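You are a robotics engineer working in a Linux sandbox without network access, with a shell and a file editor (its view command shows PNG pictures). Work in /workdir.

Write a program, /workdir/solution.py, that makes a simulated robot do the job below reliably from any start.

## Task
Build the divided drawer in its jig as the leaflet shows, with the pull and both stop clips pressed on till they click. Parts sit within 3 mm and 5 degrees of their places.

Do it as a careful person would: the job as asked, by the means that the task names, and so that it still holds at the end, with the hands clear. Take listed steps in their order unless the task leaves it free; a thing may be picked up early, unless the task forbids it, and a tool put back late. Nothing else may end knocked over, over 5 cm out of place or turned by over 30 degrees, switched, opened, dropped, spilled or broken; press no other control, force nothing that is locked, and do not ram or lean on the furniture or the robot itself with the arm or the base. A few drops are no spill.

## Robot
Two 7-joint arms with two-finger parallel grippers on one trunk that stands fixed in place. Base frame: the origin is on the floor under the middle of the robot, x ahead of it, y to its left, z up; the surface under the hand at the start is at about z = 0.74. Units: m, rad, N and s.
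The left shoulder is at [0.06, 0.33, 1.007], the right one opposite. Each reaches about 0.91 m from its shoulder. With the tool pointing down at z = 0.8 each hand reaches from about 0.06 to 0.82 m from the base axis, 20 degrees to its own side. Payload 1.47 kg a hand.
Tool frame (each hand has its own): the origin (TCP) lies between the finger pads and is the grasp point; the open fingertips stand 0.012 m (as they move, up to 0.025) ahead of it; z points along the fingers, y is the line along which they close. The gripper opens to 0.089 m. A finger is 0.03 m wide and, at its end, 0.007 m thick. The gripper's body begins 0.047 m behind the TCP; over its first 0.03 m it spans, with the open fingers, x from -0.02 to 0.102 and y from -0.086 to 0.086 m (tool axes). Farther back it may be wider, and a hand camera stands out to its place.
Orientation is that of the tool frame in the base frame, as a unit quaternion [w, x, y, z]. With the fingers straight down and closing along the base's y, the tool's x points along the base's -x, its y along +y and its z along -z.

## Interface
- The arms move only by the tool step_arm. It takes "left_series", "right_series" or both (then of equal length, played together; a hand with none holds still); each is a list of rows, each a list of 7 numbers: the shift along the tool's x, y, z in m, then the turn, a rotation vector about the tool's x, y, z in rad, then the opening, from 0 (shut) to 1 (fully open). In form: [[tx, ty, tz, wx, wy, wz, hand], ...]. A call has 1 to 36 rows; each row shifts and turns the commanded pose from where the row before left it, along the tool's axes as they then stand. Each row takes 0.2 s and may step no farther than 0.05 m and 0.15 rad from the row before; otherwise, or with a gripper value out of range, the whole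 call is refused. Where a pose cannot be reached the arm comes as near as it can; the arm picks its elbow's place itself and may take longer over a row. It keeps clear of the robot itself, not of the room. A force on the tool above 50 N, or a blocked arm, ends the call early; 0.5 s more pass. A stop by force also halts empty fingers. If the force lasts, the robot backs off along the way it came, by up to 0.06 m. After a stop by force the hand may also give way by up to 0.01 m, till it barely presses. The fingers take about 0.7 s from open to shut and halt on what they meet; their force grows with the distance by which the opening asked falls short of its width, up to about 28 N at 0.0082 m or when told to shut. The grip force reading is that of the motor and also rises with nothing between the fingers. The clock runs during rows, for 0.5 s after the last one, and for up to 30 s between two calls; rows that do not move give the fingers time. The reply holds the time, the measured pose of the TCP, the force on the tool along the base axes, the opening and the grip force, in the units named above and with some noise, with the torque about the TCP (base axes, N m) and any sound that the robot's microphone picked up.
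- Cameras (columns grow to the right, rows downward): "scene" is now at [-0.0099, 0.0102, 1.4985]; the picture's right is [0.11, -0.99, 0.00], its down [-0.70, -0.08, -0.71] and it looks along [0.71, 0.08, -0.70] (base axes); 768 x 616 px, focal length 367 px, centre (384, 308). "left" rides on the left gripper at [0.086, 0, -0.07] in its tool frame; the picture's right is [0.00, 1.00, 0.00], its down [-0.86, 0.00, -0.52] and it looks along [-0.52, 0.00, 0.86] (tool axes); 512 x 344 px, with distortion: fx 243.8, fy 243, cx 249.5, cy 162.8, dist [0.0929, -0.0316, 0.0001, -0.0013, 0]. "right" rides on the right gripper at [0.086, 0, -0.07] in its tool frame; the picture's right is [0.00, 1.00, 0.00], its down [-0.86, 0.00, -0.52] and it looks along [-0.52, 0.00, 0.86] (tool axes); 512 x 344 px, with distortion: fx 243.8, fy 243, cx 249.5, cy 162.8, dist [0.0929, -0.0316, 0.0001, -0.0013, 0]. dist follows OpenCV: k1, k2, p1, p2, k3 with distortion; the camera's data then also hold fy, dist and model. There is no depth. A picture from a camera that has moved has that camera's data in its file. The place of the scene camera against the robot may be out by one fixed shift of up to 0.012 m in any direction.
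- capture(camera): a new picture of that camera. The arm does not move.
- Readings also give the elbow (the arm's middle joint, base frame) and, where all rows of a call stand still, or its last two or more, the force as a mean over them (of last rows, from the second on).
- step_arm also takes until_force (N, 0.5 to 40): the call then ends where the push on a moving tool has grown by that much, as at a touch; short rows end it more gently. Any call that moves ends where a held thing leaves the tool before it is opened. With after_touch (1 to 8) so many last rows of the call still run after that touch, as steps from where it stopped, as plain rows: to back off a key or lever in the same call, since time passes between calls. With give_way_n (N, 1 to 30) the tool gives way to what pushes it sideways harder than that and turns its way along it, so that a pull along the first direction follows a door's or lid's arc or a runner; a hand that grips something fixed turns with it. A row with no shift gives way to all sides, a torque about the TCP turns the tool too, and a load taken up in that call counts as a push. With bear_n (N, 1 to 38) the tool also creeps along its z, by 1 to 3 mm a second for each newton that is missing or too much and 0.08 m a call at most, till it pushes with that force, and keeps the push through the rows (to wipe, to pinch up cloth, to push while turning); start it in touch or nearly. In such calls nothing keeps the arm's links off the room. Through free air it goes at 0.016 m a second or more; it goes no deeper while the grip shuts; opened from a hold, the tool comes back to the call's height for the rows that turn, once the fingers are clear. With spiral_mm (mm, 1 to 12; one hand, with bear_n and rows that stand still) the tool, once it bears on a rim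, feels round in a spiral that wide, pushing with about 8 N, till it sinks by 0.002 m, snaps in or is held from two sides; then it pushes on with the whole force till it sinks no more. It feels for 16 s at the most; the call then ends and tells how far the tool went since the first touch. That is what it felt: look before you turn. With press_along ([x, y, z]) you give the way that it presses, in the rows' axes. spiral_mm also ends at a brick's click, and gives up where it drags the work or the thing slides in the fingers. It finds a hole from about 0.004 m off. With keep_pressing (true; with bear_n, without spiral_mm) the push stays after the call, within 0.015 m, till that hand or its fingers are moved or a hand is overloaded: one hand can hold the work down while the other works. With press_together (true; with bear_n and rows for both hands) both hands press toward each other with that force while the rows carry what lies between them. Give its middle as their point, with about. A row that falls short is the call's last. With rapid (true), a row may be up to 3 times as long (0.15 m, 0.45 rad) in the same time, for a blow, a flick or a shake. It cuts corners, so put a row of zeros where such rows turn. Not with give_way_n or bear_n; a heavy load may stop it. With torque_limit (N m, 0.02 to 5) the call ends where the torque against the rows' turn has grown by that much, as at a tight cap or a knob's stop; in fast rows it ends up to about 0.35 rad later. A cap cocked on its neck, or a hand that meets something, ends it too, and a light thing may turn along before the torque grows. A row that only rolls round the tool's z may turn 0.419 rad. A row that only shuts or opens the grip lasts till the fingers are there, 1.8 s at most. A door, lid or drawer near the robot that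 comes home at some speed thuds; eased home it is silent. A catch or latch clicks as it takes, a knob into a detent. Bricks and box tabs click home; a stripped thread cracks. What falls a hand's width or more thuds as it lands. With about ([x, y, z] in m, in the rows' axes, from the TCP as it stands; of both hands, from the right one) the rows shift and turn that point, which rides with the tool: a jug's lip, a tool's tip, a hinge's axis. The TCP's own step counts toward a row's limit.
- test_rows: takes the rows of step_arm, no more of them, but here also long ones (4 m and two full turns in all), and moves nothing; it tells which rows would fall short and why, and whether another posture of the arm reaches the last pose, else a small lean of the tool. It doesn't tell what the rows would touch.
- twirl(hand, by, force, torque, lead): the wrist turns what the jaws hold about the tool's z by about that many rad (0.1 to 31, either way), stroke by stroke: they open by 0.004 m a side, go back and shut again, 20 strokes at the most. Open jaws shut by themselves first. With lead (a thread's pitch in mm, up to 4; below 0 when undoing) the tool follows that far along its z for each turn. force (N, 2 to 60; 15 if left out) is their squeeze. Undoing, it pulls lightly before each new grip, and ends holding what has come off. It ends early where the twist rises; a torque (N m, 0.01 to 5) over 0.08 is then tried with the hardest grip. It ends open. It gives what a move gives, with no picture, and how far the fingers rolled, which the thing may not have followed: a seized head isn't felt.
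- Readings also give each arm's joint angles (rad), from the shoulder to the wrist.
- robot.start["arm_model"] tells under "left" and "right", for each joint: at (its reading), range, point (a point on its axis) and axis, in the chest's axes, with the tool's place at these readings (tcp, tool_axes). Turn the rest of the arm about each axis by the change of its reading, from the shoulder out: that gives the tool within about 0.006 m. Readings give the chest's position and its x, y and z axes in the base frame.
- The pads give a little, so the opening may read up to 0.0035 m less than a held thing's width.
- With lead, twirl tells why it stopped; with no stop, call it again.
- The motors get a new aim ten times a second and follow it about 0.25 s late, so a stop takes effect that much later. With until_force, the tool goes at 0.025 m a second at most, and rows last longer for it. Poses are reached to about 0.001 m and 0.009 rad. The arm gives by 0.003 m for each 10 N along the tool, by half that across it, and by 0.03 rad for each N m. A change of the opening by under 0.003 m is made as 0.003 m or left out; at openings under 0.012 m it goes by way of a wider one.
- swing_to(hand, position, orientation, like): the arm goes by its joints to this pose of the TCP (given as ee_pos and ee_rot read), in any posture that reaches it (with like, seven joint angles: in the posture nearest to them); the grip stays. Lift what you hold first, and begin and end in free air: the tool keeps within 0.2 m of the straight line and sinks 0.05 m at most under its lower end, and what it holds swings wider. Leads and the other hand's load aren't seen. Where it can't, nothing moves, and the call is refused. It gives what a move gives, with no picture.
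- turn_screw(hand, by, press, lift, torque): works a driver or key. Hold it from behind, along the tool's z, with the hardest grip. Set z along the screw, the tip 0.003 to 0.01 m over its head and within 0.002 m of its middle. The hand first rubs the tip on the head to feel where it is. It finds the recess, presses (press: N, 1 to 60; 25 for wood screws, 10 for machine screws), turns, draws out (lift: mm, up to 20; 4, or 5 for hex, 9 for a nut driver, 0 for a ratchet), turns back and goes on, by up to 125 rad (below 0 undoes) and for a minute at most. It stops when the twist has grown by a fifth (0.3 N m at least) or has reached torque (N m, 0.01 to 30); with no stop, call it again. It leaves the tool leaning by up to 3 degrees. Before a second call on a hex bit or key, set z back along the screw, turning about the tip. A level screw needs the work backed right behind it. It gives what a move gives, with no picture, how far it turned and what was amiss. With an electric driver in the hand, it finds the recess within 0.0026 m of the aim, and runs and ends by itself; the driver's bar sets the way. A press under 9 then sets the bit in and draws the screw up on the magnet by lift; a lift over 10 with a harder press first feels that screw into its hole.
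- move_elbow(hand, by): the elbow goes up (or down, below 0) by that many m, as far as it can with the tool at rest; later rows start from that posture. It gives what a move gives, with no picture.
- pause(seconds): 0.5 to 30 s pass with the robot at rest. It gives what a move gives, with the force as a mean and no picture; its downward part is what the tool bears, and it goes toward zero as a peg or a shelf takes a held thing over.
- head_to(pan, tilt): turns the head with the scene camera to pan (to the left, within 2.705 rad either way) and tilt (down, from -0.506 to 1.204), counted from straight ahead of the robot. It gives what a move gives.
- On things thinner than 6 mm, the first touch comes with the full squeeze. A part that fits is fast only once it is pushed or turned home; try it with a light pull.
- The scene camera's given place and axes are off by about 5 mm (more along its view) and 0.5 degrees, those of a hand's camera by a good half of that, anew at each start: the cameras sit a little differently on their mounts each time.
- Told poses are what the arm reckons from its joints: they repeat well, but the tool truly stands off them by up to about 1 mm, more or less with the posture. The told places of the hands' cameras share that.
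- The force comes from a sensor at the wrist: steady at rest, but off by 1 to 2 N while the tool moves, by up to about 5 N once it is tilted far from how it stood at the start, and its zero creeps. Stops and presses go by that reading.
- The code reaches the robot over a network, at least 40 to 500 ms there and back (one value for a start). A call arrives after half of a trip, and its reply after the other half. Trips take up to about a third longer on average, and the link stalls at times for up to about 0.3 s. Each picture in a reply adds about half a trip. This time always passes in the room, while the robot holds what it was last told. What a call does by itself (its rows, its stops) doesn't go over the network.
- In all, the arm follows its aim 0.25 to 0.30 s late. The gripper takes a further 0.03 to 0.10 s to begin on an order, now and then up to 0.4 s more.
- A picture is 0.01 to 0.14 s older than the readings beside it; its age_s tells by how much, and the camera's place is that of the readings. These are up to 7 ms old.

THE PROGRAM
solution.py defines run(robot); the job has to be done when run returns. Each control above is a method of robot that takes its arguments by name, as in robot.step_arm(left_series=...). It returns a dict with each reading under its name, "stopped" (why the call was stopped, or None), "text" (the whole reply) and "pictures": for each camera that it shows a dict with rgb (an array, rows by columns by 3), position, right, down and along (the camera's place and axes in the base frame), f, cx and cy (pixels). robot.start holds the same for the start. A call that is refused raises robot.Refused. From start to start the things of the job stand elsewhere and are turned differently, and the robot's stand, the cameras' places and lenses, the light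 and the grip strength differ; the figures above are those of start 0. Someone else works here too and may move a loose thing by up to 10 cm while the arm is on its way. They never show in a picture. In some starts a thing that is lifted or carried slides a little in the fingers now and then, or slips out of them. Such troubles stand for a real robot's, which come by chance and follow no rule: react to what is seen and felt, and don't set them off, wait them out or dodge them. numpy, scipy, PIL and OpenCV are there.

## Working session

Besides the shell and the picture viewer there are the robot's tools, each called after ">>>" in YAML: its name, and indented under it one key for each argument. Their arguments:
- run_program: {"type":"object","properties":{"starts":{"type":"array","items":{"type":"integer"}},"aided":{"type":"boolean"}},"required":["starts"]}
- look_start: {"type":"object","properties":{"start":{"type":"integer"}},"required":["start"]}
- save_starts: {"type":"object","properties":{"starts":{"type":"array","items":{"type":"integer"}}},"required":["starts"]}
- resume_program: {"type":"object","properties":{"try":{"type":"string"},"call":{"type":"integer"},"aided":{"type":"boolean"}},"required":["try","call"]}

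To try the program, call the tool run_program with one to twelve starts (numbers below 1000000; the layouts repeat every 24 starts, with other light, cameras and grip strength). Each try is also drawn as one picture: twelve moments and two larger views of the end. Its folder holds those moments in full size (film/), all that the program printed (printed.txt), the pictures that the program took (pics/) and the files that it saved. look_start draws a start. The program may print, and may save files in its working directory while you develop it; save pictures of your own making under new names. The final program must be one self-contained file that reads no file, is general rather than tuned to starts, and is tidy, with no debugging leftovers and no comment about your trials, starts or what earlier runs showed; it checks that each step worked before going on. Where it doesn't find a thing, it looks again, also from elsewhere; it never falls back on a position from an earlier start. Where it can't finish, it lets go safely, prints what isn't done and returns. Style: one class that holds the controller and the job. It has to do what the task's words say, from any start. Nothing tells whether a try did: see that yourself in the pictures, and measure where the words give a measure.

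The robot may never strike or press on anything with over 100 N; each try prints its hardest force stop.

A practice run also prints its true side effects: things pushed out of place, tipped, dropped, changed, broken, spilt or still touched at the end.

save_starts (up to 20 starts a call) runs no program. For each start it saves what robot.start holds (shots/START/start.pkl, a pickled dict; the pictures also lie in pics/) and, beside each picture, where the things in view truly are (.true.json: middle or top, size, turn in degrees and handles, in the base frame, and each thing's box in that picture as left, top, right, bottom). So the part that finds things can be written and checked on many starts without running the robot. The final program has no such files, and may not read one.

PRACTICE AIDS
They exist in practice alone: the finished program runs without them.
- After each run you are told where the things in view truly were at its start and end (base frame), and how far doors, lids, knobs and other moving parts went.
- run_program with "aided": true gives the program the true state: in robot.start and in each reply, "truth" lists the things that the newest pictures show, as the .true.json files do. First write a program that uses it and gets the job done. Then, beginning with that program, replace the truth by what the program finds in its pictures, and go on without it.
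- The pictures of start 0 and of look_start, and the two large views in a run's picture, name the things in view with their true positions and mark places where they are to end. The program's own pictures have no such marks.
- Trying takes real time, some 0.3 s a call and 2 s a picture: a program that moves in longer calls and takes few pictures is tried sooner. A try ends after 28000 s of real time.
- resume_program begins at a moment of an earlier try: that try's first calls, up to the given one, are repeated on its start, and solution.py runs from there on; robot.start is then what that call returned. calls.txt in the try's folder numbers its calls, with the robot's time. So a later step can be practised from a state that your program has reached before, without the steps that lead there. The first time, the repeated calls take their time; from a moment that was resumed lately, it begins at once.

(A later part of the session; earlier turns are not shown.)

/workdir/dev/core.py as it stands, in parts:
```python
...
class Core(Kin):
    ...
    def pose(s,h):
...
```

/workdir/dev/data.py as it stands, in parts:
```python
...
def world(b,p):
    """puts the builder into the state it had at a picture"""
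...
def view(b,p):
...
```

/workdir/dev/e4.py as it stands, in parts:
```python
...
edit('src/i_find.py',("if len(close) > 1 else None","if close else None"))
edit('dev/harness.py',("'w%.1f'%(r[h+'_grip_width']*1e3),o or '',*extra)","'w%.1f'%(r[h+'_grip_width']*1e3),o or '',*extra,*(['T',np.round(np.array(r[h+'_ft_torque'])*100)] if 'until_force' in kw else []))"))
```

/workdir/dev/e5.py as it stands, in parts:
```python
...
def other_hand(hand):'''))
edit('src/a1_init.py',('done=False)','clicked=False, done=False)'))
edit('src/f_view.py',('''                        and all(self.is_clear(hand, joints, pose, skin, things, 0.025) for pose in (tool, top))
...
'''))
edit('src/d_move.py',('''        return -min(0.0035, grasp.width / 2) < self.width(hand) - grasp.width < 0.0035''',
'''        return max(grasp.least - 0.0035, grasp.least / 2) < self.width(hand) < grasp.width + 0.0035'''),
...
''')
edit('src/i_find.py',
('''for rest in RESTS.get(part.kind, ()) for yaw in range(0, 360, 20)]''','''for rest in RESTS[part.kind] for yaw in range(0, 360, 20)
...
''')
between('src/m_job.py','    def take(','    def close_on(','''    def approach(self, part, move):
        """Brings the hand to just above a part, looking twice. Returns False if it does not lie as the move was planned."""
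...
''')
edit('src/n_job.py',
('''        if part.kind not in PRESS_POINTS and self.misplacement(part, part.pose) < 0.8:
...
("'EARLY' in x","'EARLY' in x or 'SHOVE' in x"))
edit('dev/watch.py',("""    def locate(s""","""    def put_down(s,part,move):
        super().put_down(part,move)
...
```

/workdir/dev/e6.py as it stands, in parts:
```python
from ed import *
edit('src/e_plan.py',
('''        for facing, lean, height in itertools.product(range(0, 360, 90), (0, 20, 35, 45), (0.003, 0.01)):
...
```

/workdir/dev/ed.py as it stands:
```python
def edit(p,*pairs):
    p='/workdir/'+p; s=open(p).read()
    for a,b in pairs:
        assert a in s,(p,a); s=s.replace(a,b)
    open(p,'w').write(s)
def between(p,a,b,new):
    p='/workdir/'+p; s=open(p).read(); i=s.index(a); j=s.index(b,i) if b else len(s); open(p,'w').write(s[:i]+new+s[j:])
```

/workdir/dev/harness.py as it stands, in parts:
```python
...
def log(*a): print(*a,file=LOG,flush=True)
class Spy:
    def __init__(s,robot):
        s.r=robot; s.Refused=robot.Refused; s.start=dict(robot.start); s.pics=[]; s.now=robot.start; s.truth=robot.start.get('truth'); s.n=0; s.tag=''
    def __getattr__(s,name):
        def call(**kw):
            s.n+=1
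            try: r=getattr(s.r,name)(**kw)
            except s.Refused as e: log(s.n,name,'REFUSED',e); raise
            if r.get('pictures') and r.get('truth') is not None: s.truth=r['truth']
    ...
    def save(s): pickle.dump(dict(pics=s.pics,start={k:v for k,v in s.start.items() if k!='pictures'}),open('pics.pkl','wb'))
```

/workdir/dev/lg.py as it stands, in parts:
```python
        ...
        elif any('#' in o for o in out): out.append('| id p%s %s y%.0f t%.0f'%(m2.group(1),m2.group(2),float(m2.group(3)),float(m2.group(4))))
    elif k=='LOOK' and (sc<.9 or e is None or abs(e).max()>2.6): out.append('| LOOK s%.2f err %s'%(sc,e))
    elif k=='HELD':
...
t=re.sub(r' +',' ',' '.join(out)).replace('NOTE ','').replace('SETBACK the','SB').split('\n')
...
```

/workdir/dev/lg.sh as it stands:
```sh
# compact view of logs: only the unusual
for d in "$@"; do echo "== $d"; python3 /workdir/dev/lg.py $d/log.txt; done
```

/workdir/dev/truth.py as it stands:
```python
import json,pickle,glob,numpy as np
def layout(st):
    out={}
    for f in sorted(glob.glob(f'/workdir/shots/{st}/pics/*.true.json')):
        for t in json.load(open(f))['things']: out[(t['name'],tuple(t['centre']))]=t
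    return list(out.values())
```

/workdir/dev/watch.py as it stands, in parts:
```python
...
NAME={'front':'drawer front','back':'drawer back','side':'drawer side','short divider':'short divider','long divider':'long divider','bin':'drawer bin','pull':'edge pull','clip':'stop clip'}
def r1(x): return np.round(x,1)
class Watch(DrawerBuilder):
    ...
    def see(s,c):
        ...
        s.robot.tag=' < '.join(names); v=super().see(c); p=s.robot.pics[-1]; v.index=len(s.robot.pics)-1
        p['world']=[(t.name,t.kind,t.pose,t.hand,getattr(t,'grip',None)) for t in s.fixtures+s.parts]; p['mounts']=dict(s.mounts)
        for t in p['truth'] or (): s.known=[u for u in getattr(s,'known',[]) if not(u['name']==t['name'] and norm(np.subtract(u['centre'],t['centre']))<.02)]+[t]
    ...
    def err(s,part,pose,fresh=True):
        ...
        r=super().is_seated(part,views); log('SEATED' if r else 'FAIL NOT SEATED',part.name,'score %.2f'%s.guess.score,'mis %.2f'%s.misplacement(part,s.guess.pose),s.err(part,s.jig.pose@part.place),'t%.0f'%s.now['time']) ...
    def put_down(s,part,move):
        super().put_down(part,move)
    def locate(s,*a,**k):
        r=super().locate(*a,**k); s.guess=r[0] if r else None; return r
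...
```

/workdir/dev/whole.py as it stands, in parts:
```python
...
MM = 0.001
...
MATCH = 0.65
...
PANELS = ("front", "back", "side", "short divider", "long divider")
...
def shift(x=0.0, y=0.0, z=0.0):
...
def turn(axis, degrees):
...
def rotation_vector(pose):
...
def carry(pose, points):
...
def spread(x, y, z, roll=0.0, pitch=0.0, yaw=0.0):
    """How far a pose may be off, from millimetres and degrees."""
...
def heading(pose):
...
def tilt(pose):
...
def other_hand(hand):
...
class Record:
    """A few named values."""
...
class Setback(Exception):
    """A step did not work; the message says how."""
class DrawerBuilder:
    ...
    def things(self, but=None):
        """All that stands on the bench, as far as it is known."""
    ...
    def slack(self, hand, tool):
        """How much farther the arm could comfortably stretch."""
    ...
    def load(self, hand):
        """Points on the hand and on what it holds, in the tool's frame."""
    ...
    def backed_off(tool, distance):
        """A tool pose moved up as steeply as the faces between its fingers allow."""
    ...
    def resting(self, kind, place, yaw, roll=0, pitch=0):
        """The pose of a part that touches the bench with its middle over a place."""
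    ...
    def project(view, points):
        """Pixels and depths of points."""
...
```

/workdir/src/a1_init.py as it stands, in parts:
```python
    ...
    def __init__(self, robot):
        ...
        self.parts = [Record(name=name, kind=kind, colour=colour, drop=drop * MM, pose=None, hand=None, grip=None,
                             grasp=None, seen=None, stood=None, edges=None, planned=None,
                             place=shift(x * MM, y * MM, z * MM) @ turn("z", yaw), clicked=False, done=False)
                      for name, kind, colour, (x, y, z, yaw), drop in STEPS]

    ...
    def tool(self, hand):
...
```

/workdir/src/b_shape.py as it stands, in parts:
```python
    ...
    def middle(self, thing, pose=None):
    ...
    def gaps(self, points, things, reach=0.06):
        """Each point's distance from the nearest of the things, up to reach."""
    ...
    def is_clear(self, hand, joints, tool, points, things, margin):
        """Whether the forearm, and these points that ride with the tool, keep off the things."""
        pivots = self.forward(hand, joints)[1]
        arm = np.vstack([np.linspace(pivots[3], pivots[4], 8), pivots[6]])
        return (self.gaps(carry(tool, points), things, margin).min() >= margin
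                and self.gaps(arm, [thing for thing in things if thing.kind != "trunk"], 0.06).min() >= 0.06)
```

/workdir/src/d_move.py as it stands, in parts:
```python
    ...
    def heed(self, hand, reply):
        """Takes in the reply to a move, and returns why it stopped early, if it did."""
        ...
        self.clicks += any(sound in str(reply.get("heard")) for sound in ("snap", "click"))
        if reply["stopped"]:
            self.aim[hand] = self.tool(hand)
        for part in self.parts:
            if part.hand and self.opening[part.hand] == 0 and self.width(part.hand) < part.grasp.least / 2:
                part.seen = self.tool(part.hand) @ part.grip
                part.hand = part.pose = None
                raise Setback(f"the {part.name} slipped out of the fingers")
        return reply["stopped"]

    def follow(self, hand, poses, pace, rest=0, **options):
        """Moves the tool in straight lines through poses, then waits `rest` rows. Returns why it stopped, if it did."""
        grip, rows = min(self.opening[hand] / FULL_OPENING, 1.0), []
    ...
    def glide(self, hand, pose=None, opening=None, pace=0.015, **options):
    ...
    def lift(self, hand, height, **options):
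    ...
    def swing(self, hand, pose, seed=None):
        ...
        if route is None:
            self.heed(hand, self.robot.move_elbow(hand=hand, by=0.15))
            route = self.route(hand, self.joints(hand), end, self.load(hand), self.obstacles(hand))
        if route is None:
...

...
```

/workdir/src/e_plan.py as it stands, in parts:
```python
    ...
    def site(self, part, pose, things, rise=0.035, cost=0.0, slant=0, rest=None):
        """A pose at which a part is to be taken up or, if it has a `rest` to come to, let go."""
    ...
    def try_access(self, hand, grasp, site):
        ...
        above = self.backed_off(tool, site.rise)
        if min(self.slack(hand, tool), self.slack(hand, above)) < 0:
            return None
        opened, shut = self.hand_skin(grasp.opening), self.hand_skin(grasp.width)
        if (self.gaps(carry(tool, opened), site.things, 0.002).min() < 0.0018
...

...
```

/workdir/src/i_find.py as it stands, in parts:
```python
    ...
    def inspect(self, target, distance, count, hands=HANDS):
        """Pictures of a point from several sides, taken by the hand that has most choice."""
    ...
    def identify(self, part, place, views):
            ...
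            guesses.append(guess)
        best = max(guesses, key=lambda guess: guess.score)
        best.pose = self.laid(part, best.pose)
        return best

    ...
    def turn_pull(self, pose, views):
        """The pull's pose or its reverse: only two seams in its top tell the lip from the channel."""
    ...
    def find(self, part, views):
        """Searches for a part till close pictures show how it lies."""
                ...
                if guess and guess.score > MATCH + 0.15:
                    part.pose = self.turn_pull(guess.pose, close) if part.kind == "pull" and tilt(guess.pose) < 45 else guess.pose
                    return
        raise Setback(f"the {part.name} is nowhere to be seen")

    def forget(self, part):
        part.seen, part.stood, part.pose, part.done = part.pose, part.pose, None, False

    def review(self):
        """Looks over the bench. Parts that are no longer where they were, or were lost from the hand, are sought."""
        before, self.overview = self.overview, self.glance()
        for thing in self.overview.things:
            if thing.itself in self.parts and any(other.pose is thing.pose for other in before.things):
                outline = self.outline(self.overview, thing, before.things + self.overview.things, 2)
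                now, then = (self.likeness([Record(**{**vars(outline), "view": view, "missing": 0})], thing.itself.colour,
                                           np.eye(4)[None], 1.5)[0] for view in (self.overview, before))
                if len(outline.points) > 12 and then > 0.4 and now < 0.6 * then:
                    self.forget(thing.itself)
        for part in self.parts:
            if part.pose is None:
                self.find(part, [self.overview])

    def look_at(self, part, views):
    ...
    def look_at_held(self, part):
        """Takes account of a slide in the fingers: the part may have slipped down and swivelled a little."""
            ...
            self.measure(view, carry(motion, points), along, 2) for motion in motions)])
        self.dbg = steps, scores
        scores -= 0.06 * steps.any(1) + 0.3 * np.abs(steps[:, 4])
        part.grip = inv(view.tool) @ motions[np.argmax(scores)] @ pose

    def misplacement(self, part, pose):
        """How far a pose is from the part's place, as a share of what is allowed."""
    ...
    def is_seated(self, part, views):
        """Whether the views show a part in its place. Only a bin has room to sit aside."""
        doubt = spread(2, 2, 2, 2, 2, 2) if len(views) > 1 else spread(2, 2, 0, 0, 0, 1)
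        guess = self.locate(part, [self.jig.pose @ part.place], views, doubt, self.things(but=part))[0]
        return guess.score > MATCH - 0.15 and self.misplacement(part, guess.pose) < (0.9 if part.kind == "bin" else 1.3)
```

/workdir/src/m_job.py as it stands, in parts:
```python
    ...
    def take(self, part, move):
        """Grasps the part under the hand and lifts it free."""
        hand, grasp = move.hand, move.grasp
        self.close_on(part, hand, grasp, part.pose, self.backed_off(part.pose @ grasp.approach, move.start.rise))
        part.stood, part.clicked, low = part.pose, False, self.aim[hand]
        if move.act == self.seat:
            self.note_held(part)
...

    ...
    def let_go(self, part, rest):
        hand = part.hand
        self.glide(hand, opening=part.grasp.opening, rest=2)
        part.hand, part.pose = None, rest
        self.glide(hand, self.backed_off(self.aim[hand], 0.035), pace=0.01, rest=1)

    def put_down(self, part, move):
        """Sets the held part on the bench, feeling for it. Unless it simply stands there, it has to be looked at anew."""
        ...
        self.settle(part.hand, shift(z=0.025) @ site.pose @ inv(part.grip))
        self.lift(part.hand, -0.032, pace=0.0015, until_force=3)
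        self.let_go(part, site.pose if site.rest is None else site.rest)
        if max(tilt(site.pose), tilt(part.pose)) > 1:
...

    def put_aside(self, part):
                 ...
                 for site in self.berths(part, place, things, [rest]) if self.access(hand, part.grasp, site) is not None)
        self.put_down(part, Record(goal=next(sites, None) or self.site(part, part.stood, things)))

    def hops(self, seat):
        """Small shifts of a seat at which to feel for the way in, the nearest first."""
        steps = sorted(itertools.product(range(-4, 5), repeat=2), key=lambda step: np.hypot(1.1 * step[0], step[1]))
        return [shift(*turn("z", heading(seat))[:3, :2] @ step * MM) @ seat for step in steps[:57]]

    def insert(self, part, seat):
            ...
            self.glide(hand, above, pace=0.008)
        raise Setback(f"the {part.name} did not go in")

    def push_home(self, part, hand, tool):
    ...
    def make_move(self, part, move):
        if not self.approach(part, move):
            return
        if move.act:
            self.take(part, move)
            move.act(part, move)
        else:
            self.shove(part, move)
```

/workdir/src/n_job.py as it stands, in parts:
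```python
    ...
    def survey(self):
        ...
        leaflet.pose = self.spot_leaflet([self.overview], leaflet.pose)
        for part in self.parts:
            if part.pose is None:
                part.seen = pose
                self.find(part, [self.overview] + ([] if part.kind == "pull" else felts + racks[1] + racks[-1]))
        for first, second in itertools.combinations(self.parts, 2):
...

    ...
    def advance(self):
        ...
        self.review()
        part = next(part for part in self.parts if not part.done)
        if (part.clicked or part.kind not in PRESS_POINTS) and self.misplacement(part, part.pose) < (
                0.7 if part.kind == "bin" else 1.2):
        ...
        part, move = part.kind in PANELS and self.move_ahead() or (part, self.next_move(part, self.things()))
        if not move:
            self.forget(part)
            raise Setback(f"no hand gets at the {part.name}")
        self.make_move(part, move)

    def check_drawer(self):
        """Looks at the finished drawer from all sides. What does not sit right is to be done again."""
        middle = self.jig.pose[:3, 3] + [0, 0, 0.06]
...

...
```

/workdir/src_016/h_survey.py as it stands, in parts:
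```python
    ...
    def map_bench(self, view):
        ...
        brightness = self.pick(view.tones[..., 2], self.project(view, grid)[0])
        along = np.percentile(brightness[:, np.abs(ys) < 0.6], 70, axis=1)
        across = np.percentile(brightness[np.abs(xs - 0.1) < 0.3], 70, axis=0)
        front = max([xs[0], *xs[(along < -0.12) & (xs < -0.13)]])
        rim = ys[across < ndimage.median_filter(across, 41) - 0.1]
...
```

```bash
cd /workdir; grep -E "^[0-9]+ step_ . 22 .*until_force': 3" runs/01[6-9]*/log.txt | grep -c touch; grep -E "^[0-9]+ step_ . 22 .*until_force': 3" runs/01[6-9]*/log.txt | grep -v touch | cut -c1-175; grep -B1 -A2 REFUSED runs/016_start2/log.txt runs/016_start21/log.txt -h | cut -c1-120;  grep -B2 -A1 REFUSED runs/018_start20/log.txt -h | cut -c1-110 | head -24; grep -B2 -A1 REFUSED runs/019_start7/log.txt -h | cut -c1-110 | head -12; cat dev/plan_test.py
```

```text
99
runs/019_start0/log.txt:1003 step_ l 22 t2003 [ 362.8 -183.7  798. ] F [-1.7 -0.7 -1.5] w22.8 {'until_force': 3} T [ 15. -31.  -6.]
runs/019_start1/log.txt:4169 step_ l 22 t9969 [161.   20.1 763.9] F [ 0.6  1.3 -2. ] w64.7 {'until_force': 3} T [-17.   8.   5.]
runs/019_start1/log.txt:4205 step_ l 22 t10058 [160.7  19.2 763.6] F [ 1.   1.5 -2.2] w64.7 {'until_force': 3} T [-20.  15.   5.]
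runs/019_start1/log.txt:4239 step_ l 22 t10143 [160.9  20.  763.8] F [ 0.5  1.5 -2. ] w64.7 {'until_force': 3} T [-19.   6.   6.]
runs/019_start1/log.txt:4276 step_ l 22 t10234 [161.3  19.4 764. ] F [ 0.8  1.6 -2.1] w64.7 {'until_force': 3} T [-19.  10.   5.]
runs/019_start1/log.txt:4310 step_ l 22 t10323 [160.9  19.8 763.8] F [ 0.7  1.5 -2.2] w64.7 {'until_force': 3} T [-17.   8.   6.]
runs/019_start1/log.txt:4381 step_ l 22 t10494 [161.8  20.4 764.2] F [ 0.9  1.5 -2.2] w64.7 {'until_force': 3} T [-17.  14.   5.]
runs/019_start1/log.txt:4415 step_ l 22 t10580 [161.1  20.1 764.1] F [ 0.9  1.7 -2.2] w64.7 {'until_force': 3} T [-19.  12.   6.]
runs/019_start1/log.txt:4449 step_ l 22 t10664 [161.2  19.8 764.4] F [ 1.4  1.6 -2.2] w64.7 {'until_force': 3} T [-20.  20.   6.]
runs/019_start1/log.txt:4483 step_ l 22 t10750 [161.7  20.7 764. ] F [ 1.6  1.9 -2.3] w64.7 {'until_force': 3} T [-25.  21.   6.]
runs/019_start1/log.txt:4517 step_ l 22 t10837 [161.2  19.5 764.4] F [ 1.5  1.9 -2.3] w64.7 {'until_force': 3} T [-25.  23.   6.]
runs/019_start1/log.txt:4551 step_ l 22 t10924 [160.9  19.7 763.8] F [ 1.6  1.6 -2.5] w64.7 {'until_force': 3} T [-20.  23.   6.]
runs/019_start1/log.txt:4588 step_ l 22 t11016 [161.1  19.9 764.3] F [ 1.6  1.9 -2.6] w64.7 {'until_force': 3} T [-24.  22.   5.]
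runs/019_start1/log.txt:4622 step_ l 22 t11103 [161.3  20.  763.7] F [ 1.5  1.7 -2.4] w64.7 {'until_force': 3} T [-21.  21.   5.]
runs/019_start1/log.txt:4656 step_ l 22 t11191 [161.   20.1 764.1] F [ 1.3  1.9 -2.3] w64.7 {'until_force': 3} T [-26.  18.   5.]
runs/019_start1/log.txt:4693 step_ l 22 t11287 [161.2  19.9 764.3] F [ 1.6  1.9 -2.4] w64.7 {'until_force': 3} T [-24.  24.   5.]
runs/019_start1/log.txt:4729 step_ l 22 t11375 [161.1  20.  764. ] F [ 1.5  1.9 -2.2] w64.7 {'until_force': 3} T [-26.  23.   5.]
runs/019_start1/log.txt:4764 step_ l 22 t11464 [160.4  18.6 764. ] F [ 1.2  1.7 -2.5] w64.7 {'until_force': 3} T [-22.  19.   5.]
runs/019_start1/log.txt:4801 step_ l 22 t11556 [161.3  20.3 764.2] F [ 1.4  2.1 -2.3] w64.7 {'until_force': 3} T [-28.  21.   5.]
runs/019_start7/log.txt:385 step_ l 22 t911 [209.4   0.3 793.9] F [ 0.1  0.  -1.8] w16.0 {'until_force': 3} T [ 0.  0. -1.]
runs/019_start7/log.txt:1393 step_ l 22 t2895 [210.6  -0.9 783.3] F [ 1.2 -0.3  1. ] w8.0 {'until_force': 3} T [-3. 29.  2.]
493 step_ r 5 t899 [ 618.9 -502.3  874.2] F [-0.7 -0.2 -1.8] w24.1 
494 swing_to REFUSED it found no way there; nothing moved
495 step_ r 8 t902 [ 627.3 -389.3  873.9] F [-0.5 -0.5 -1.6] w24.1 
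496 swing r 0 t907 [459.7 -20.8 877.7] F [-0.8 -0.4 -1.8] w24.1 
--
524 step_ r 5 t1064 [ 451.2 -426.   874.3] F [-0.9  0.3 -1. ] w24.1 
525 swing_to REFUSED it found no way there; nothing moved
526 step_ r 3 t1067 [ 474.4 -408.5  862.4] F [-0.9  0.1 -0.8] w24.1 
527 swing r 0 t1069 [ 501.8 -316.8  908.2] F [-0.2  0.3 -0.3] w24.1 
907 step_ l 6 t1740 [ 311.6 -104.6  977.1] F [ 1.   2.2 -3.1] w24.1 
908 step_ l 28 t1746 [ 329.5 -235.9  867.6] F [-0.2  0.6 -0.6] w24.1  left hand out of reach, approached as fa
909 swing_to REFUSED it found no way there; nothing moved
910 step_ l 2 t1747 [ 313.8 -234.   861.8] F [ 0.1  0.5 -0.3] w24.1 
911 swing_to REFUSED it found no way there; nothing moved
912 step_ l 1 t1749 [ 317.4 -234.6  863. ] F [ 0.   0.4 -0.7] w24.1 
913 swing_to REFUSED it found no way there; nothing moved
914 step_ l 1 t1750 [ 321.1 -234.9  864.6] F [ 0.   0.5 -0.4] w24.1 
915 swing_to REFUSED it found no way there; nothing moved
916 step_ l 1 t1751 [ 325.6 -235.5  865.8] F [-0.2  0.3 -0.6] w24.1 
917 swing_to REFUSED it found no way there; nothing moved
918 step_ l 1 t1753 [ 329.  -235.3  867.8] F [-0.3  0.3 -0.5] w24.1 
--
960 step_ l 5 t1840 [ 454.7 -176.3  878.6] F [-0.2  0.  -0.5] w22.4 
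961 step_ l 24 t1845 [ 370.3 -217.7  874.3] F [ 1.4  2.2 -3.2] w22.4 
962 swing_to REFUSED it found no way there; nothing moved
963 step_ l 4 t1847 [ 335.  -205.2  802. ] F [ 1.4  2.  -2.3] w22.4 
964 swing_to REFUSED it found no way there; nothing moved
965 step_ l 2 t1849 [ 327.1 -193.4  774.3] F [1.5 0.8 7.9] w22.7 
--
1085 step_ l 5 t2074 [ 362.5 -227.7  877.8] F [ 0.8  1.3 -1.7] w22.7 
1086 step_ l 31 t2081 [ 367.9 -219.7  872.9] F [ 0.   2.4 -2.6] w22.7 
1087 swing_to REFUSED it found no way there; nothing moved
1088 step_ l 3 t2083 [ 341.8 -215.   815.9] F [ 1.3  2.1 -2.1] w22.7 
402 swing r 0 t942 [ 274.7 -334.8 1121.6] F [0.2 0.1 0.3] w81.7 
403 swing r 0 t943 [ 258.8 -103.3 1083.5] F [0.  0.  0.3] w81.7 
404 swing_to REFUSED it found no way there; nothing moved
405 step_ r 2 t944 [ 240.8  -63.9 1065.8] F [0.1 0.3 0.5] w81.7 
406 swing_to REFUSED it found no way there; nothing moved
407 step_ r 2 t945 [ 224.8  -30.  1040.7] F [-0.3  0.9  0.3] w81.7 
408 swing_to REFUSED it found no way there; nothing moved
409 step_ r 2 t946 [ 211.5   -0.9 1010.4] F [0.  0.5 0.4] w81.7 
410 swing_to REFUSED it found no way there; nothing moved
411 step_ r 2 t947 [199.8  21.4 974.2] F [-0.1  0.1  0.3] w81.7 
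412 swing_to REFUSED it found no way there; nothing moved
413 step_ r 2 t948 [191.3  36.8 934.6] F [0.2 0.6 0.3] w81.7 
import sys,time; sys.path.insert(0,'/workdir/dev')
from truth import *; import build
globals().update(build.load())
def from_truth(b,t):
    kind=t['name'].replace('drawer ','').replace('stop ','').replace('edge ','')
    c=np.array(t['centre']); yaw=t['yaw']
    if kind=='clip': return kind,shift(*c)@turn('z',yaw)@turn('x',t['tilt'])@shift(z=-0.014)
    if kind in('back','side'): yaw+=180
    return kind,shift(c[0],c[1],t['foot_top_z'][0])@turn('z',yaw)
def setup(b,L):
    J=np.array([t for t in L if t['name']=='drawer front'][0]['centre'])+[.01,-.415,0]; J[2]=.74
    b.jig=b.add_fixture('jig',shift(*J)); b.add_fixture('bottom',shift(*J)); b.add_fixture('felt',shift(*J))
    lf=[t for t in L if t['name']=='drawer leaflet']
    known=json.load(open('/workdir/dev/leaf.json')).get('%.2f %.2f %.3f'%(J[0],J[1],[t for t in L if t['name']=='edge pull'][0]['centre'][0]))
    c,yaw=known or ((lf[0]['centre'],lf[0]['yaw']) if lf else (J+[.28,0.05,0],-90))
    b.add_fixture('leaflet',shift(c[0],c[1],.74)@turn('z',yaw)@shift(y=-.0965)@turn('x',-29))
    pool=[from_truth(b,t) for t in L if t['name'] not in('drawer leaflet','drawer bottom')]
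    for p in b.parts:
        c=[i for i,(k,T) in enumerate(pool) if k==p.kind]
        key={'left side':lambda T:-T[1,3],'right short divider':lambda T:T[1,3],'far long divider':lambda T:T[1,3],'left clip':lambda T:-T[1,3]}.get(p.name,lambda T:0)
        i=min(c,key=lambda i:key(pool[i][1])); p.pose=pool.pop(i)[1]
        if p.kind in PANELS: b.add_fixture('rack',shift(x=J[0]-p.pose[0,3]-(.01 if p.pose[1,3]>J[1] else 0))@p.pose)
    g=np.array([(x,y) for x in np.arange(-.24,.38,.01) for y in np.arange(-.68,.7,.01)])
    b.bare=np.c_[g+J[:2],np.minimum(np.minimum(g[:,0]+.24,.38-g[:,0]),np.minimum(g[:,1]+.68,.7-g[:,1]))]
def describe(b,p,m):
    m.final=m.act==b.seat
    if m.act==b.pass_over: return 'PASS %s lean%d w%d off%d>%d'%(m.hand,tilt(p.pose@m.grasp.pose@turn('x',180)),m.grasp.width*1e3,m.grasp.pose[0,3]*1e3,m.second.pose[0,3]*1e3)
    if not m.act: return 'SHOVE %s lean%d by %s'%(m.hand,tilt(p.pose@m.grasp.pose@turn('x',180)),np.round(m.way[:2]*1e3))
    T=p.pose@m.grasp.approach; G=m.goal.pose@m.grasp.pose
    ln=lambda T:int(round(np.degrees(np.arccos(min(1,-T[2,2])))*np.sign(T[2,0]+1e-9)))
    s=f"{m.hand[0].upper()}{ln(T)}"
    if p.kind in PANELS:
        o=(m.grasp.pose[:3,3]+0.015*m.grasp.pose[:3,2])[0]
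        if abs(o)>.012:s+=f"o{o*1e3:.0f}"
    if not np.allclose(m.grasp.approach,m.grasp.pose): s+='skew'
    if m.goal.slant: s+=f"s{m.goal.slant}"
    if not m.final: s+=f">{ln(G)}w{m.grasp.width*1e3:.0f}@{(G-b.jig.pose)[0,3]*1e3:.0f},{(G-b.jig.pose)[1,3]*1e3:.0f}"+(f" tilt{tilt(p.pose):.0f}>{tilt(m.goal.pose):.0f}>{tilt(m.goal.rest):.0f}" if tilt(p.pose)>3 else '')
    return s
def simulate(b):
    out=[]
    for k in range(40):
        p=next((p for p in b.parts if not p.done),None)
        if p is None: break
        q,m=p.kind in PANELS and b.move_ahead() or (p,b.next_move(p,b.things()))
        if not m: out.append('NONE:'+q.name); q.done=True; q.pose=b.jig.pose@q.place; continue
        out.append(('EARLY:'+q.name+':' if q is not p else '')+describe(b,q,m)); q.pose=m.goal.pose if m.goal.rest is None else m.goal.rest; q.done=m.final
    return out
if len(sys.argv)>1 and sys.argv[0].endswith('plan_test.py'):
    for st in map(int,sys.argv[1:]):
        b=DrawerBuilder(Record(start=pickle.load(open(f'/workdir/shots/{st}/start.pkl','rb')))); setup(b,layout(st)); t0=time.time()
        o=simulate(b); print(st,b.jig.pose[:2,3].round(2),'%.0fs'%(time.time()-t0),len(o),' '.join(x for x in o if 'NONE' in x or 'EARLY' in x or 'SHOVE' in x),flush=True)
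```

```bash
cd /workdir; grep -h "out of reach" runs/01[6-9]*/log.txt | grep -v "would meet" | sed 's/.*(row [0-9]*: /(/' | sed 's/ T \[.*//' | cut -c1-130 | sort | uniq -c | sort -rn | head -12; grep -c "out of reach" runs/01[6-9]*/log.txt | sed 's/runs.//; s/.log.txt//' | tr '\n' ' '; grep -h -m1 "out of reach" runs/019_start10/log.txt; python3 - <<'E'
import pickle
d=pickle.load(open('/workdir/runs/019_start10/pics.pkl','rb'))
print(d['pics'][152]['now'].keys(), d['pics'][152]['now']['stopped'])
E
```

```text
      1 476 move_ r 0 t1103 [157.2  -1.  935. ] F [ 0.2 -0.3  0.3] w88.9 {'by': 0.15} right hand out of reach, approached as far as the ar
      1 354 move_ r 0 t572 [ 838.3 -129.8  886.4] F [0.3 0.2 0.4] w49.7 {'by': 0.15} right hand out of reach, approached as far as the arm
016_start11:0 016_start13:0 016_start19:0 016_start2:0 016_start20:0 016_start21:0 016_start4:1 016_start8:0 017_start13:0 017_start20:0 017_start9:0 018_start13:0 018_start20:5 018_start9:0 019_start0:5 019_start1:0 019_start10:5 019_start11:0 019_start12:0 019_start20:20 019_start5:0 019_start7:1 751 step_ l 6 t1452 [ 280.7 -241.5  844. ] F [-0.4  0.7  0.4] w64.1  left hand out of reach, approached as far as the arm can: row 3 (row 3: the arm would meet the other arm; short by 0.013 m and 0.0 rad)
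dict_keys(['stopped', 'time', 'left_ee_pos', 'left_ee_rot', 'left_ft_force', 'left_ft_torque', 'left_grip_width', 'left_grip_force', 'left_joint angles', 'left_elbow', 'left hand out of reach, approached as far as the arm can', 'right_ee_pos', 'right_ee_rot', 'right_ft_force', 'right_ft_torque', 'right_grip_width', 'right_grip_force', 'right_joint angles', 'right_elbow', "left joints allow a turn about the tool's z of", 'chest position', 'chest axes', 'head pan, tilt']) None
```

```bash
cd /workdir; cat > dev/cases.py <<'E'
"""identify calls of logged runs, with the truth"""
from data import *
import re
from watch import NAME
def cases(runs):
    out=[]
    for run in runs:
        a,st=run.split(':'); f=f'/workdir/runs/{int(a):03d}_start{st}/log.txt'
        for l in open(f):
            m=re.match(r'IDENT (.*) from \[(.*?)\] pics \[(.*?)\] score (\S+) at \[(.*?)\] yaw (\S+) tilt (\S+) \| truth-est \[(.*?)\] yaw (\S+) tilt (\S+)',l)
            if m:
                v=lambda s:np.array(s.replace(',',' ').split(),float)
                out.append(Record(run=run,name=m[1],place=v(m[2])/1e3,pics=v(m[3]).astype(int),score=float(m[4]),est=v(m[5])/1e3,yaw=float(m[6]),tilt=float(m[7]),err=v(m[8]),tyaw=float(m[9]),ttilt=float(m[10])))
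    return out
_c={}
def setup(c):
    if c.run not in _c: _c.clear(); _c[c.run]=load(c.run)
    b,P=_c[c.run]; p=P[c.pics[-1]]; world(b,p); b.mounts.update(p.get('mounts',{}))
    b.bench=next(f for f in b.fixtures if f.kind=='bench')
    part=next(q for q in b.parts if q.name==c.name)
    for q in b.parts:
        if q.name not in [w[0] for w in p['world']]: q.pose=None
    views=[view(b,P[k]) for k in c.pics]
    return b,part,views
R19=['19:0','19:1','19:7','19:10','19:20']; R18=['18:13','18:20']
E
cat > dev/t23.py <<'E'
from cases import *
for c in cases(R18+R19):
    if c.name!='pull' or abs(c.err).max()>10: continue
    b,part,views=setup(c); things=b.things(); o=[]
    for rest in ((0,0),(180,0)):
        g=b.locate(part,[b.resting('pull',c.est,c.yaw+y,*rest) for y in (0,90,180,270)],views,spread(3,3,0,0,0,5),things)[0]; o.append(round(g.score,2))
    print(c.run,c.pics[0],'truth tilt',c.ttilt,'est',c.tilt,o)
E
python3 dev/t23.py
```

```text
18:13 24 truth tilt 0.0 est 0.0 [np.float64(1.27), np.float64(1.02)]
18:20 24 truth tilt 0.0 est 0.0 [np.float64(1.44), np.float64(1.16)]
19:0 24 truth tilt 0.0 est 0.0 [np.float64(1.36), np.float64(1.02)]
19:0 151 truth tilt 0.0 est 0.0 [np.float64(1.27), np.float64(0.94)]
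19:1 24 truth tilt 0.0 est 0.0 [np.float64(1.93), np.float64(1.77)]
19:7 27 truth tilt 0.0 est 0.0 [np.float64(1.34), np.float64(1.05)]
19:10 24 truth tilt 0.0 est 180.0 [np.float64(1.63), np.float64(1.69)]
19:10 154 truth tilt 0.0 est 0.0 [np.float64(1.45), np.float64(1.3)]
19:10 161 truth tilt 0.0 est 0.0 [np.float64(1.28), np.float64(0.98)]
19:20 24 truth tilt 0.0 est 0.0 [np.float64(1.39), np.float64(1.16)]
19:20 239 truth tilt 149.0 est 149.6 [np.float64(0.54), np.float64(0.67)]
19:20 245 truth tilt 90.0 est 90.0 [np.float64(0.24), np.float64(0.32)]
19:20 251 truth tilt 90.0 est 90.0 [np.float64(0.2), np.float64(0.26)]
19:20 257 truth tilt 90.0 est 90.0 [np.float64(0.21), np.float64(0.26)]
19:20 263 truth tilt 90.0 est 90.0 [np.float64(0.23), np.float64(0.34)]
```

```bash
cd /workdir; cp -r src src_019; cat > /tmp/e1.py <<'E'
import sys; sys.path.insert(0,'/workdir/dev')
from ed import *
edit('src/a1_init.py',
("grasp=None, seen=None, stood=None, edges=None, planned=None,\n                             place=shift(x * MM, y * MM, z * MM) @ turn(\"z\", yaw), clicked=False, done=False)",
 "grasp=None, seen=None, stood=None, edges=None, planned=None, tried=[], misfits=0,\n                             place=shift(x * MM, y * MM, z * MM) @ turn(\"z\", yaw), shaken=False, clicked=False, done=False)"))
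edit('src/b_shape.py',
('''        """Whether the forearm, and these points that ride with the tool, keep off the things."""''',
 '''        """Whether the forearm, and these points that ride with the tool, keep off the things and the other shoulder."""'''),
('''        return (self.gaps(carry(tool, points), things, margin).min() >= margin
''','''        return (norm(arm - self.arms[other_hand(hand)].shoulder, axis=1).min() > 0.225
                and self.gaps(carry(tool, points), things, margin).min() >= margin
'''))
edit('src/d_move.py',
('''        if reply["stopped"]:
            self.aim[hand] = self.tool(hand)
''','''        short = "out of reach" in reply["text"]
        if reply["stopped"] or short:
            self.aim[hand] = self.tool(hand)
'''),
('''                part.hand = part.pose = None
                raise Setback(f"the {part.name} slipped out of the fingers")
''','''                part.hand = part.pose = None
                self.shake()
                raise Setback(f"the {part.name} slipped out of the fingers")
        if short:
            raise Setback(f"the {hand} arm fell short")
'''),
('''            self.heed(hand, self.robot.move_elbow(hand=hand, by=0.15))
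''','''            self.now = self.robot.move_elbow(hand=hand, by=0.15)
'''))
edit('src/e_plan.py',
('''        if min(self.slack(hand, tool), self.slack(hand, above)) < 0:
            return None
        opened''','''        if min(self.slack(hand, tool), self.slack(hand, above)) < 0 or any(
                (hand, site.rest is None) == (tried.hand, tried.taking) and np.abs(tool - tried.tool)[:3].dot([1, 1, 1, 15]).max() < 0.4
                for tried in site.part.tried):
            return None
        opened'''))
edit('src/h_survey.py',
('''        along = np.percentile(brightness[:, np.abs(ys) < 0.6], 70, axis=1)
''','''        along = np.median(brightness[:, np.abs(grid[0, :, 1]) < 0.15], axis=1)
'''),
("front = max([xs[0], *xs[(along < -0.12) & (xs < -0.13)]])","front = max([xs[0], *xs[(along < -0.15) & (xs < -0.16)]])"))
edit('src/i_find.py',
("        self.dbg = steps, scores\n",""),
('''        best = max(guesses, key=lambda guess: guess.score)
        best.pose = self.laid''','''        best = max(guesses, key=lambda guess: guess.score + 0.15 * (part.kind == "pull" and tilt(guess.pose) < 10))
        best.pose = self.laid'''),
('''        part.seen, part.stood, part.pose, part.done = part.pose, part.pose, None, False
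''','''        part.seen, part.stood, part.pose, part.done = part.pose, part.pose, None, False

    def shake(self):
        """Notes that something fell or went wrong, so that no panel can be trusted to stand as it did."""
        for part in self.parts:
            part.shaken = part.kind in PANELS and part.pose is not None

    def remeasure(self, part):
        """Looks closely at a panel that may have been knocked along its length."""
        views, part.shaken = self.inspect(self.middle(part), 0.28, 3), False
        guess = self.locate(part, [part.pose], views, spread(12, 2, 0, 0, 0, 2), self.things(but=part))[0]
        if guess.score < MATCH:
            self.forget(part)
            raise Setback(f"the {part.name} is not where it was")
        part.pose = guess.pose
'''),
('''        for part in self.parts:
            if part.pose is None:
                self.find(part, [self.overview])
''','''        for part in sorted(self.parts, key=lambda part: -self.shapes[part.kind].size[0]):
            if part.pose is None:
                self.find(part, [self.overview])
'''),
('''        """Whether the views show a part in its place. Only a bin has room to sit aside."""
        doubt = spread(2, 2, 2, 2, 2, 2) if len(views) > 1 else spread(2, 2, 0, 0, 0, 1)
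        guess = self.locate(part, [self.jig.pose @ part.place], views, doubt, self.things(but=part))[0]
        return guess.score > MATCH - 0.15 and self.misplacement(part, guess.pose) < (0.9 if part.kind == "bin" else 1.3)''',
'''        """Whether the views show a part in its place. Only a bin has room to sit aside, which a close view shows."""
        doubt = spread(2, 2, 2, 2, 2, 2) if len(views) > 1 else spread(2, 2, 0, 0, 0, 1)
        guess = self.locate(part, [self.jig.pose @ part.place], views, doubt, self.things(but=part))[0]
        limit = 1 if part.kind == "bin" and len(views) == 1 else 1.6
        return guess.score > MATCH - 0.2 and self.misplacement(part, guess.pose) < limit
'''))
edit('src/m_job.py',
('''        self.lift(part.hand, -0.032, pace=0.0015, until_force=3)
''','''        part.tried.append(Record(hand=part.hand, tool=site.pose @ part.grasp.pose, taking=False))
        if not self.lift(part.hand, -0.036, pace=0.0015, until_force=3):
            self.bare[norm(self.bare[:, :2] - self.middle(part, site.pose)[:2], axis=1) < 0.04, 2] = 0
            raise Setback(f"the {part.name} found nothing to stand on")
'''),
('''        return [shift(*turn("z", heading(seat))[:3, :2] @ step * MM) @ seat for step in steps[:57]]
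''','''        return [shift(*turn("z", heading(seat))[:3, :2] @ step * MM) @ seat for step in steps]
'''),
('''        hand = part.hand
        self.glide(hand, shift(z=part.drop + 0.02) @ seat @ inv(part.grip), rest=1)
        for count, hop in enumerate(self.hops(seat)):
            if count % 4 == 0:
                self.look_at_held(part)
''','''        hand, grip = part.hand, part.grip
        self.glide(hand, shift(z=part.drop + 0.02) @ seat @ inv(part.grip), rest=1)
        for count, hop in enumerate(self.hops(seat)[:45 if part.misfits else 25]):
            if count % 4 == 0:
                self.look_at_held(part)
            if norm(rotation_vector(grip @ inv(part.grip))) > 0.15:
                break
'''),
('''        raise Setback(f"the {part.name} did not go in")
''','''        part.misfits += 1
        self.shake()
        raise Setback(f"the {part.name} did not go in")
'''),
('''        if not self.approach(part, move):
            return
        if move.act:
            self.take(part, move)
            move.act(part, move)
        else:
            self.shove(part, move)
''','''        """Carries out a move. A way of taking the part that fails is not tried again soon."""
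        try:
            if not self.approach(part, move):
                return
            (self.take if move.act else self.shove)(part, move)
        except Setback:
            part.tried.append(Record(hand=move.hand, tool=move.start.pose @ move.grasp.approach, taking=True))
            raise
        if move.act:
            move.act(part, move)
'''),
('''        self.put_down(part, Record(goal=next(sites, None) or self.site(part, part.stood, things)))
''','''        self.put_down(part, Record(goal=next(sites, None) or self.site(part, part.stood, things)))
        if part.pose is not None:
            self.forget(part)
'''))
edit('src/n_job.py',
('''        part = next(part for part in self.parts if not part.done)
''','''        if any(part.shaken and part.done for part in self.parts):
            self.check_drawer()
            self.review()
        part = next(part for part in self.parts if not part.done)
        if part.shaken:
            self.remeasure(part)
'''),
('''        if not move:
            self.forget(part)
''','''        if not move:
            part.tried = []
            self.forget(part)
'''),
('''        """Looks at the finished drawer from all sides. What does not sit right is to be done again."""''',
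 '''        """Looks at the drawer from all sides. What does not sit right is to be done again."""'''),
('''        for part in self.parts:
            if views and not self.is_seated(part, views):
                self.forget(part)
''','''        for part in (part for part in self.parts if part.done):
            part.shaken = False
            if views and not self.is_seated(part, views):
                self.forget(part)
'''))
edit('src/i_find.py',
('''                    part.pose = self.turn_pull(guess.pose, close) if part.kind == "pull" and tilt(guess.pose) < 45 else guess.pose
''','''                    part.pose = self.turn_pull(guess.pose, close) if part.kind == "pull" and tilt(guess.pose) < 45 else guess.pose
                    part.shaken = False
'''))
edit('dev/harness.py',
("except s.Refused as e: log(s.n,name,'REFUSED',e); raise","except s.Refused as e: log(s.n,name,'REFUSED',e,np.round(np.multiply(kw.get('position',0),1e3)),np.round(kw.get('like',0),2).tolist()); raise"),
("            s.n+=1\n","            s.n+=1\n            if s.n>s.cap: raise RuntimeError('call cap')\n"),
("s.n=0; s.tag=''","s.n=0; s.tag=''; s.cap=1900"))
edit('dev/watch.py',
("p['mounts']=dict(s.mounts)","p['mounts']=dict(s.mounts); p['extra']={t.name:(t.seen,t.stood,t.done) for t in s.parts}"),
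("    def put_down(s,part,move):\n        super().put_down(part,move)\n","    def remeasure(s,part):\n        old=part.pose; super().remeasure(part); log('REMEASURE',part.name,'score %.2f'%s.guess.score,'moved',r1((part.pose-old)[:3,3]*1e3),s.err(part,part.pose))\n"))
edit('dev/lg.py',
("    elif k=='LOOK' and","    elif k=='REMEASURE': out.append('rm' if e is not None and abs(e).max()<2.1 and sc>.85 else '| '+re.sub(r' at .*\\|','',l))\n    elif k=='LOOK' and"))
E
python3 /tmp/e1.py; cd dev; (python3 plan_test.py $(seq 0 11) > /tmp/p1.txt 2>&1 &) ; python3 plan_test.py $(seq 12 23) > /tmp/p2.txt 2>&1; sleep 20; cat /tmp/p1.txt /tmp/p2.txt | cut -c1-170
```

```text
0 [0.61 0.08] 15s 17 
1 [ 0.41 -0.02] 14s 17 
2 [ 0.66 -0.02] 11s 17 
3 [0.46 0.03] 19s 18 
4 [0.61 0.03] 18s 18 
5 [ 0.66 -0.02] 11s 17 
6 [ 0.51 -0.02] 17s 17 
7 [0.46 0.03] 28s 17 
8 [0.71 0.08] 24s 18 EARLY:left clip:R40>40w32@-204,-84 tilt119>119>119
9 [ 0.71 -0.07] 19s 18 
10 [ 0.46 -0.07] 8s 16 
12 [ 0.66 -0.02] 14s 17 
13 [0.71 0.03] 20s 19 
14 [0.46 0.03] 16s 18 
15 [0.71 0.08] 23s 19 
16 [0.66 0.08] 11s 17 
17 [ 0.66 -0.12] 19s 18 
18 [ 0.66 -0.12] 28s 20 
19 [ 0.71 -0.02] 21s 18 
20 [0.56 0.03] 11s 17 
21 [ 0.66 -0.02] 18s 18 
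22 [0.46 0.03] 9s 16 
23 [ 0.61 -0.07] 16s 17 
```

```bash
cd /workdir; cat > /tmp/e2.py <<'E'
import sys; sys.path.insert(0,'/workdir/dev')
from ed import *
edit('src/m_job.py',
('''        """Grasps the part under the hand and lifts it free."""
        hand, grasp = move.hand, move.grasp
        self.close_on(part, hand, grasp, part.pose, self.backed_off(part.pose @ grasp.approach, move.start.rise))
        part.stood, part.clicked, low = part.pose, False, self.aim[hand]
''','''        """Lifts a part that has just been grasped free."""
        hand = move.hand
        part.stood, part.clicked, low = part.pose, False, self.aim[hand]
'''),
('''            (self.take if move.act else self.shove)(part, move)
''','''            if not move.act:
                self.shove(part, move)
                return
            self.close_on(part, move.hand, move.grasp, part.pose, self.backed_off(part.pose @ move.grasp.approach, move.start.rise))
'''),
('''        if move.act:
            move.act(part, move)
''','''        self.take(part, move)
        move.act(part, move)
'''))
E
python3 /tmp/e2.py; tail -1 /tmp/p1.txt | cut -c1-200; cat > dev/t24.py <<'E'
from cases import *
last=None
for c in cases(R18+R19):
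    if c.name.split()[-1] in('pull','clip','bin'): continue
    key=(c.run,c.name,tuple((c.est*100).round()))
    if key==last: continue
    last=key
    if c.run=='19:1' and c.pics[0]>200: continue
    ok=abs(c.err).max()<3 and abs(c.tilt-c.ttilt)<4
    print(c.run,c.name.replace('divider','d').replace(' ','_'),c.pics[0],'OK' if ok else 'BAD','%.2f'%c.score,'t%.0f'%c.ttilt,'d%.0f'%norm(c.est[:2]*1e3+c.err[:2]-c.place[:2]*1e3),end=' ; ')
E
python3 dev/t24.py
```

```text
11 [ 0.71 -0.07] 50s 19 EARLY:left clip:SHOVE right lean19 by [-40.   1.]
18:13 right_short_d 71 OK 1.66 t52 d37 ; 19:0 back 38 BAD 1.00 t122 d100 ; 19:0 near_long_d 41 OK 1.34 t90 d13 ; 19:0 back 49 OK 1.48 t122 d8 ; 19:0 back 55 OK 1.10 t180 d2 ; 19:1 back 38 BAD 0.35 t10 d87 ; 19:1 back 41 BAD 0.76 t10 d7 ; 19:1 back 44 BAD 0.61 t10 d167 ; 19:1 back 47 BAD 0.59 t10 d133 ; 19:1 back 50 BAD 0.50 t10 d132 ; 19:1 left_side 64 BAD 0.32 t102 d124 ; 19:1 left_side 67 BAD 0.64 t102 d204 ; 19:1 left_side 70 OK 1.34 t102 d44 ; 19:1 left_side 149 OK 1.35 t0 d12 ; 19:1 left_side 162 OK 1.06 t90 d31 ; 19:1 front 179 OK 1.73 t0 d12 ; 19:1 left_side 182 OK 1.26 t0 d5 ; 19:1 front 188 OK 1.10 t0 d2 ; 19:7 back 41 OK 0.98 t97 d19 ; 19:7 left_short_d 44 BAD 0.72 t8 d2 ; 19:7 left_short_d 47 BAD 1.19 t8 d82 ; 19:7 far_long_d 50 OK 1.09 t0 d2 ; 19:7 near_long_d 53 OK 0.66 t0 d1 ; 19:7 front 86 OK 1.35 t9 d75 ; 19:7 front 94 BAD 0.45 t90 d111 ; 19:7 front 97 BAD 0.25 t90 d136 ; 19:7 front 100 BAD 0.28 t90 d138 ; 19:7 front 103 BAD 0.25 t90 d11 ; 19:7 left_side 113 OK 1.74 t95 d24 ; 19:7 right_side 131 OK 1.38 t21 d41 ; 19:7 right_short_d 134 OK 1.19 t7 d1 ; 19:7 right_short_d 153 OK 1.34 t90 d67 ; 19:7 left_side 172 OK 0.94 t0 d5 ; 19:7 left_short_d 175 BAD 0.86 t0 d124 ; 19:7 left_side 181 OK 0.94 t0 d3 ; 19:10 front 45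 OK 1.89 t88 d53 ; 19:10 right_side 69 OK 1.66 t110 d43 ; 19:10 right_short_d 87 OK 1.45 t90 d11 ; 19:10 left_short_d 105 OK 1.18 t21 d61 ; 19:20 back 38 BAD 0.82 t90 d115 ; 19:20 back 46 OK 1.81 t90 d26 ; 19:20 front 64 OK 2.07 t90 d94 ; 19:20 left_side 83 OK 1.73 t43 d59 ; 19:20 left_side 89 BAD 0.88 t0 d4 ; 19:20 left_side 106 OK 1.31 t22 d9 ; 
```

```bash
cd /workdir; cat > dev/t25.py <<'E'
from cases import *
ims=[]
for run,k in (('19:0',38),('19:1',38),('19:1',64),('19:20',38),('19:7',41),('19:20',239)):
    b,P=load(run); sc=[i for i in range(k) if P[i]['cam']=='scene'][-2:]
    world(b,P[sc[1]]); b.mounts.update(P[sc[1]]['mounts']); v0,v1=(view(b,P[i]) for i in sc)
    d=norm(cv2.GaussianBlur(v1.tones-v0.tones,(0,0),1)*[2,2,1],axis=2)
    c=b.project(v1,b.jig.pose[None,:3,3])[0][0].astype(int); y0=max(c[1]-90,0); x0=max(c[0]-210,0)
    ims+=[v1.image[y0:y0+180,x0:x0+420],d[y0:y0+180,x0:x0+420]*600]
    print(run,np.median(d).round(3),np.percentile(d,90).round(3))
save([ims[i] for i in (0,2,4,1,3,5,6,8,10,7,9,11)],3)
E
python3 dev/t25.py
```

```text
19:0 0.009 0.022
19:1 0.008 0.021
19:1 0.008 0.021
19:20 0.009 0.019
19:7 0.018 0.034
19:20 0.006 0.015
```

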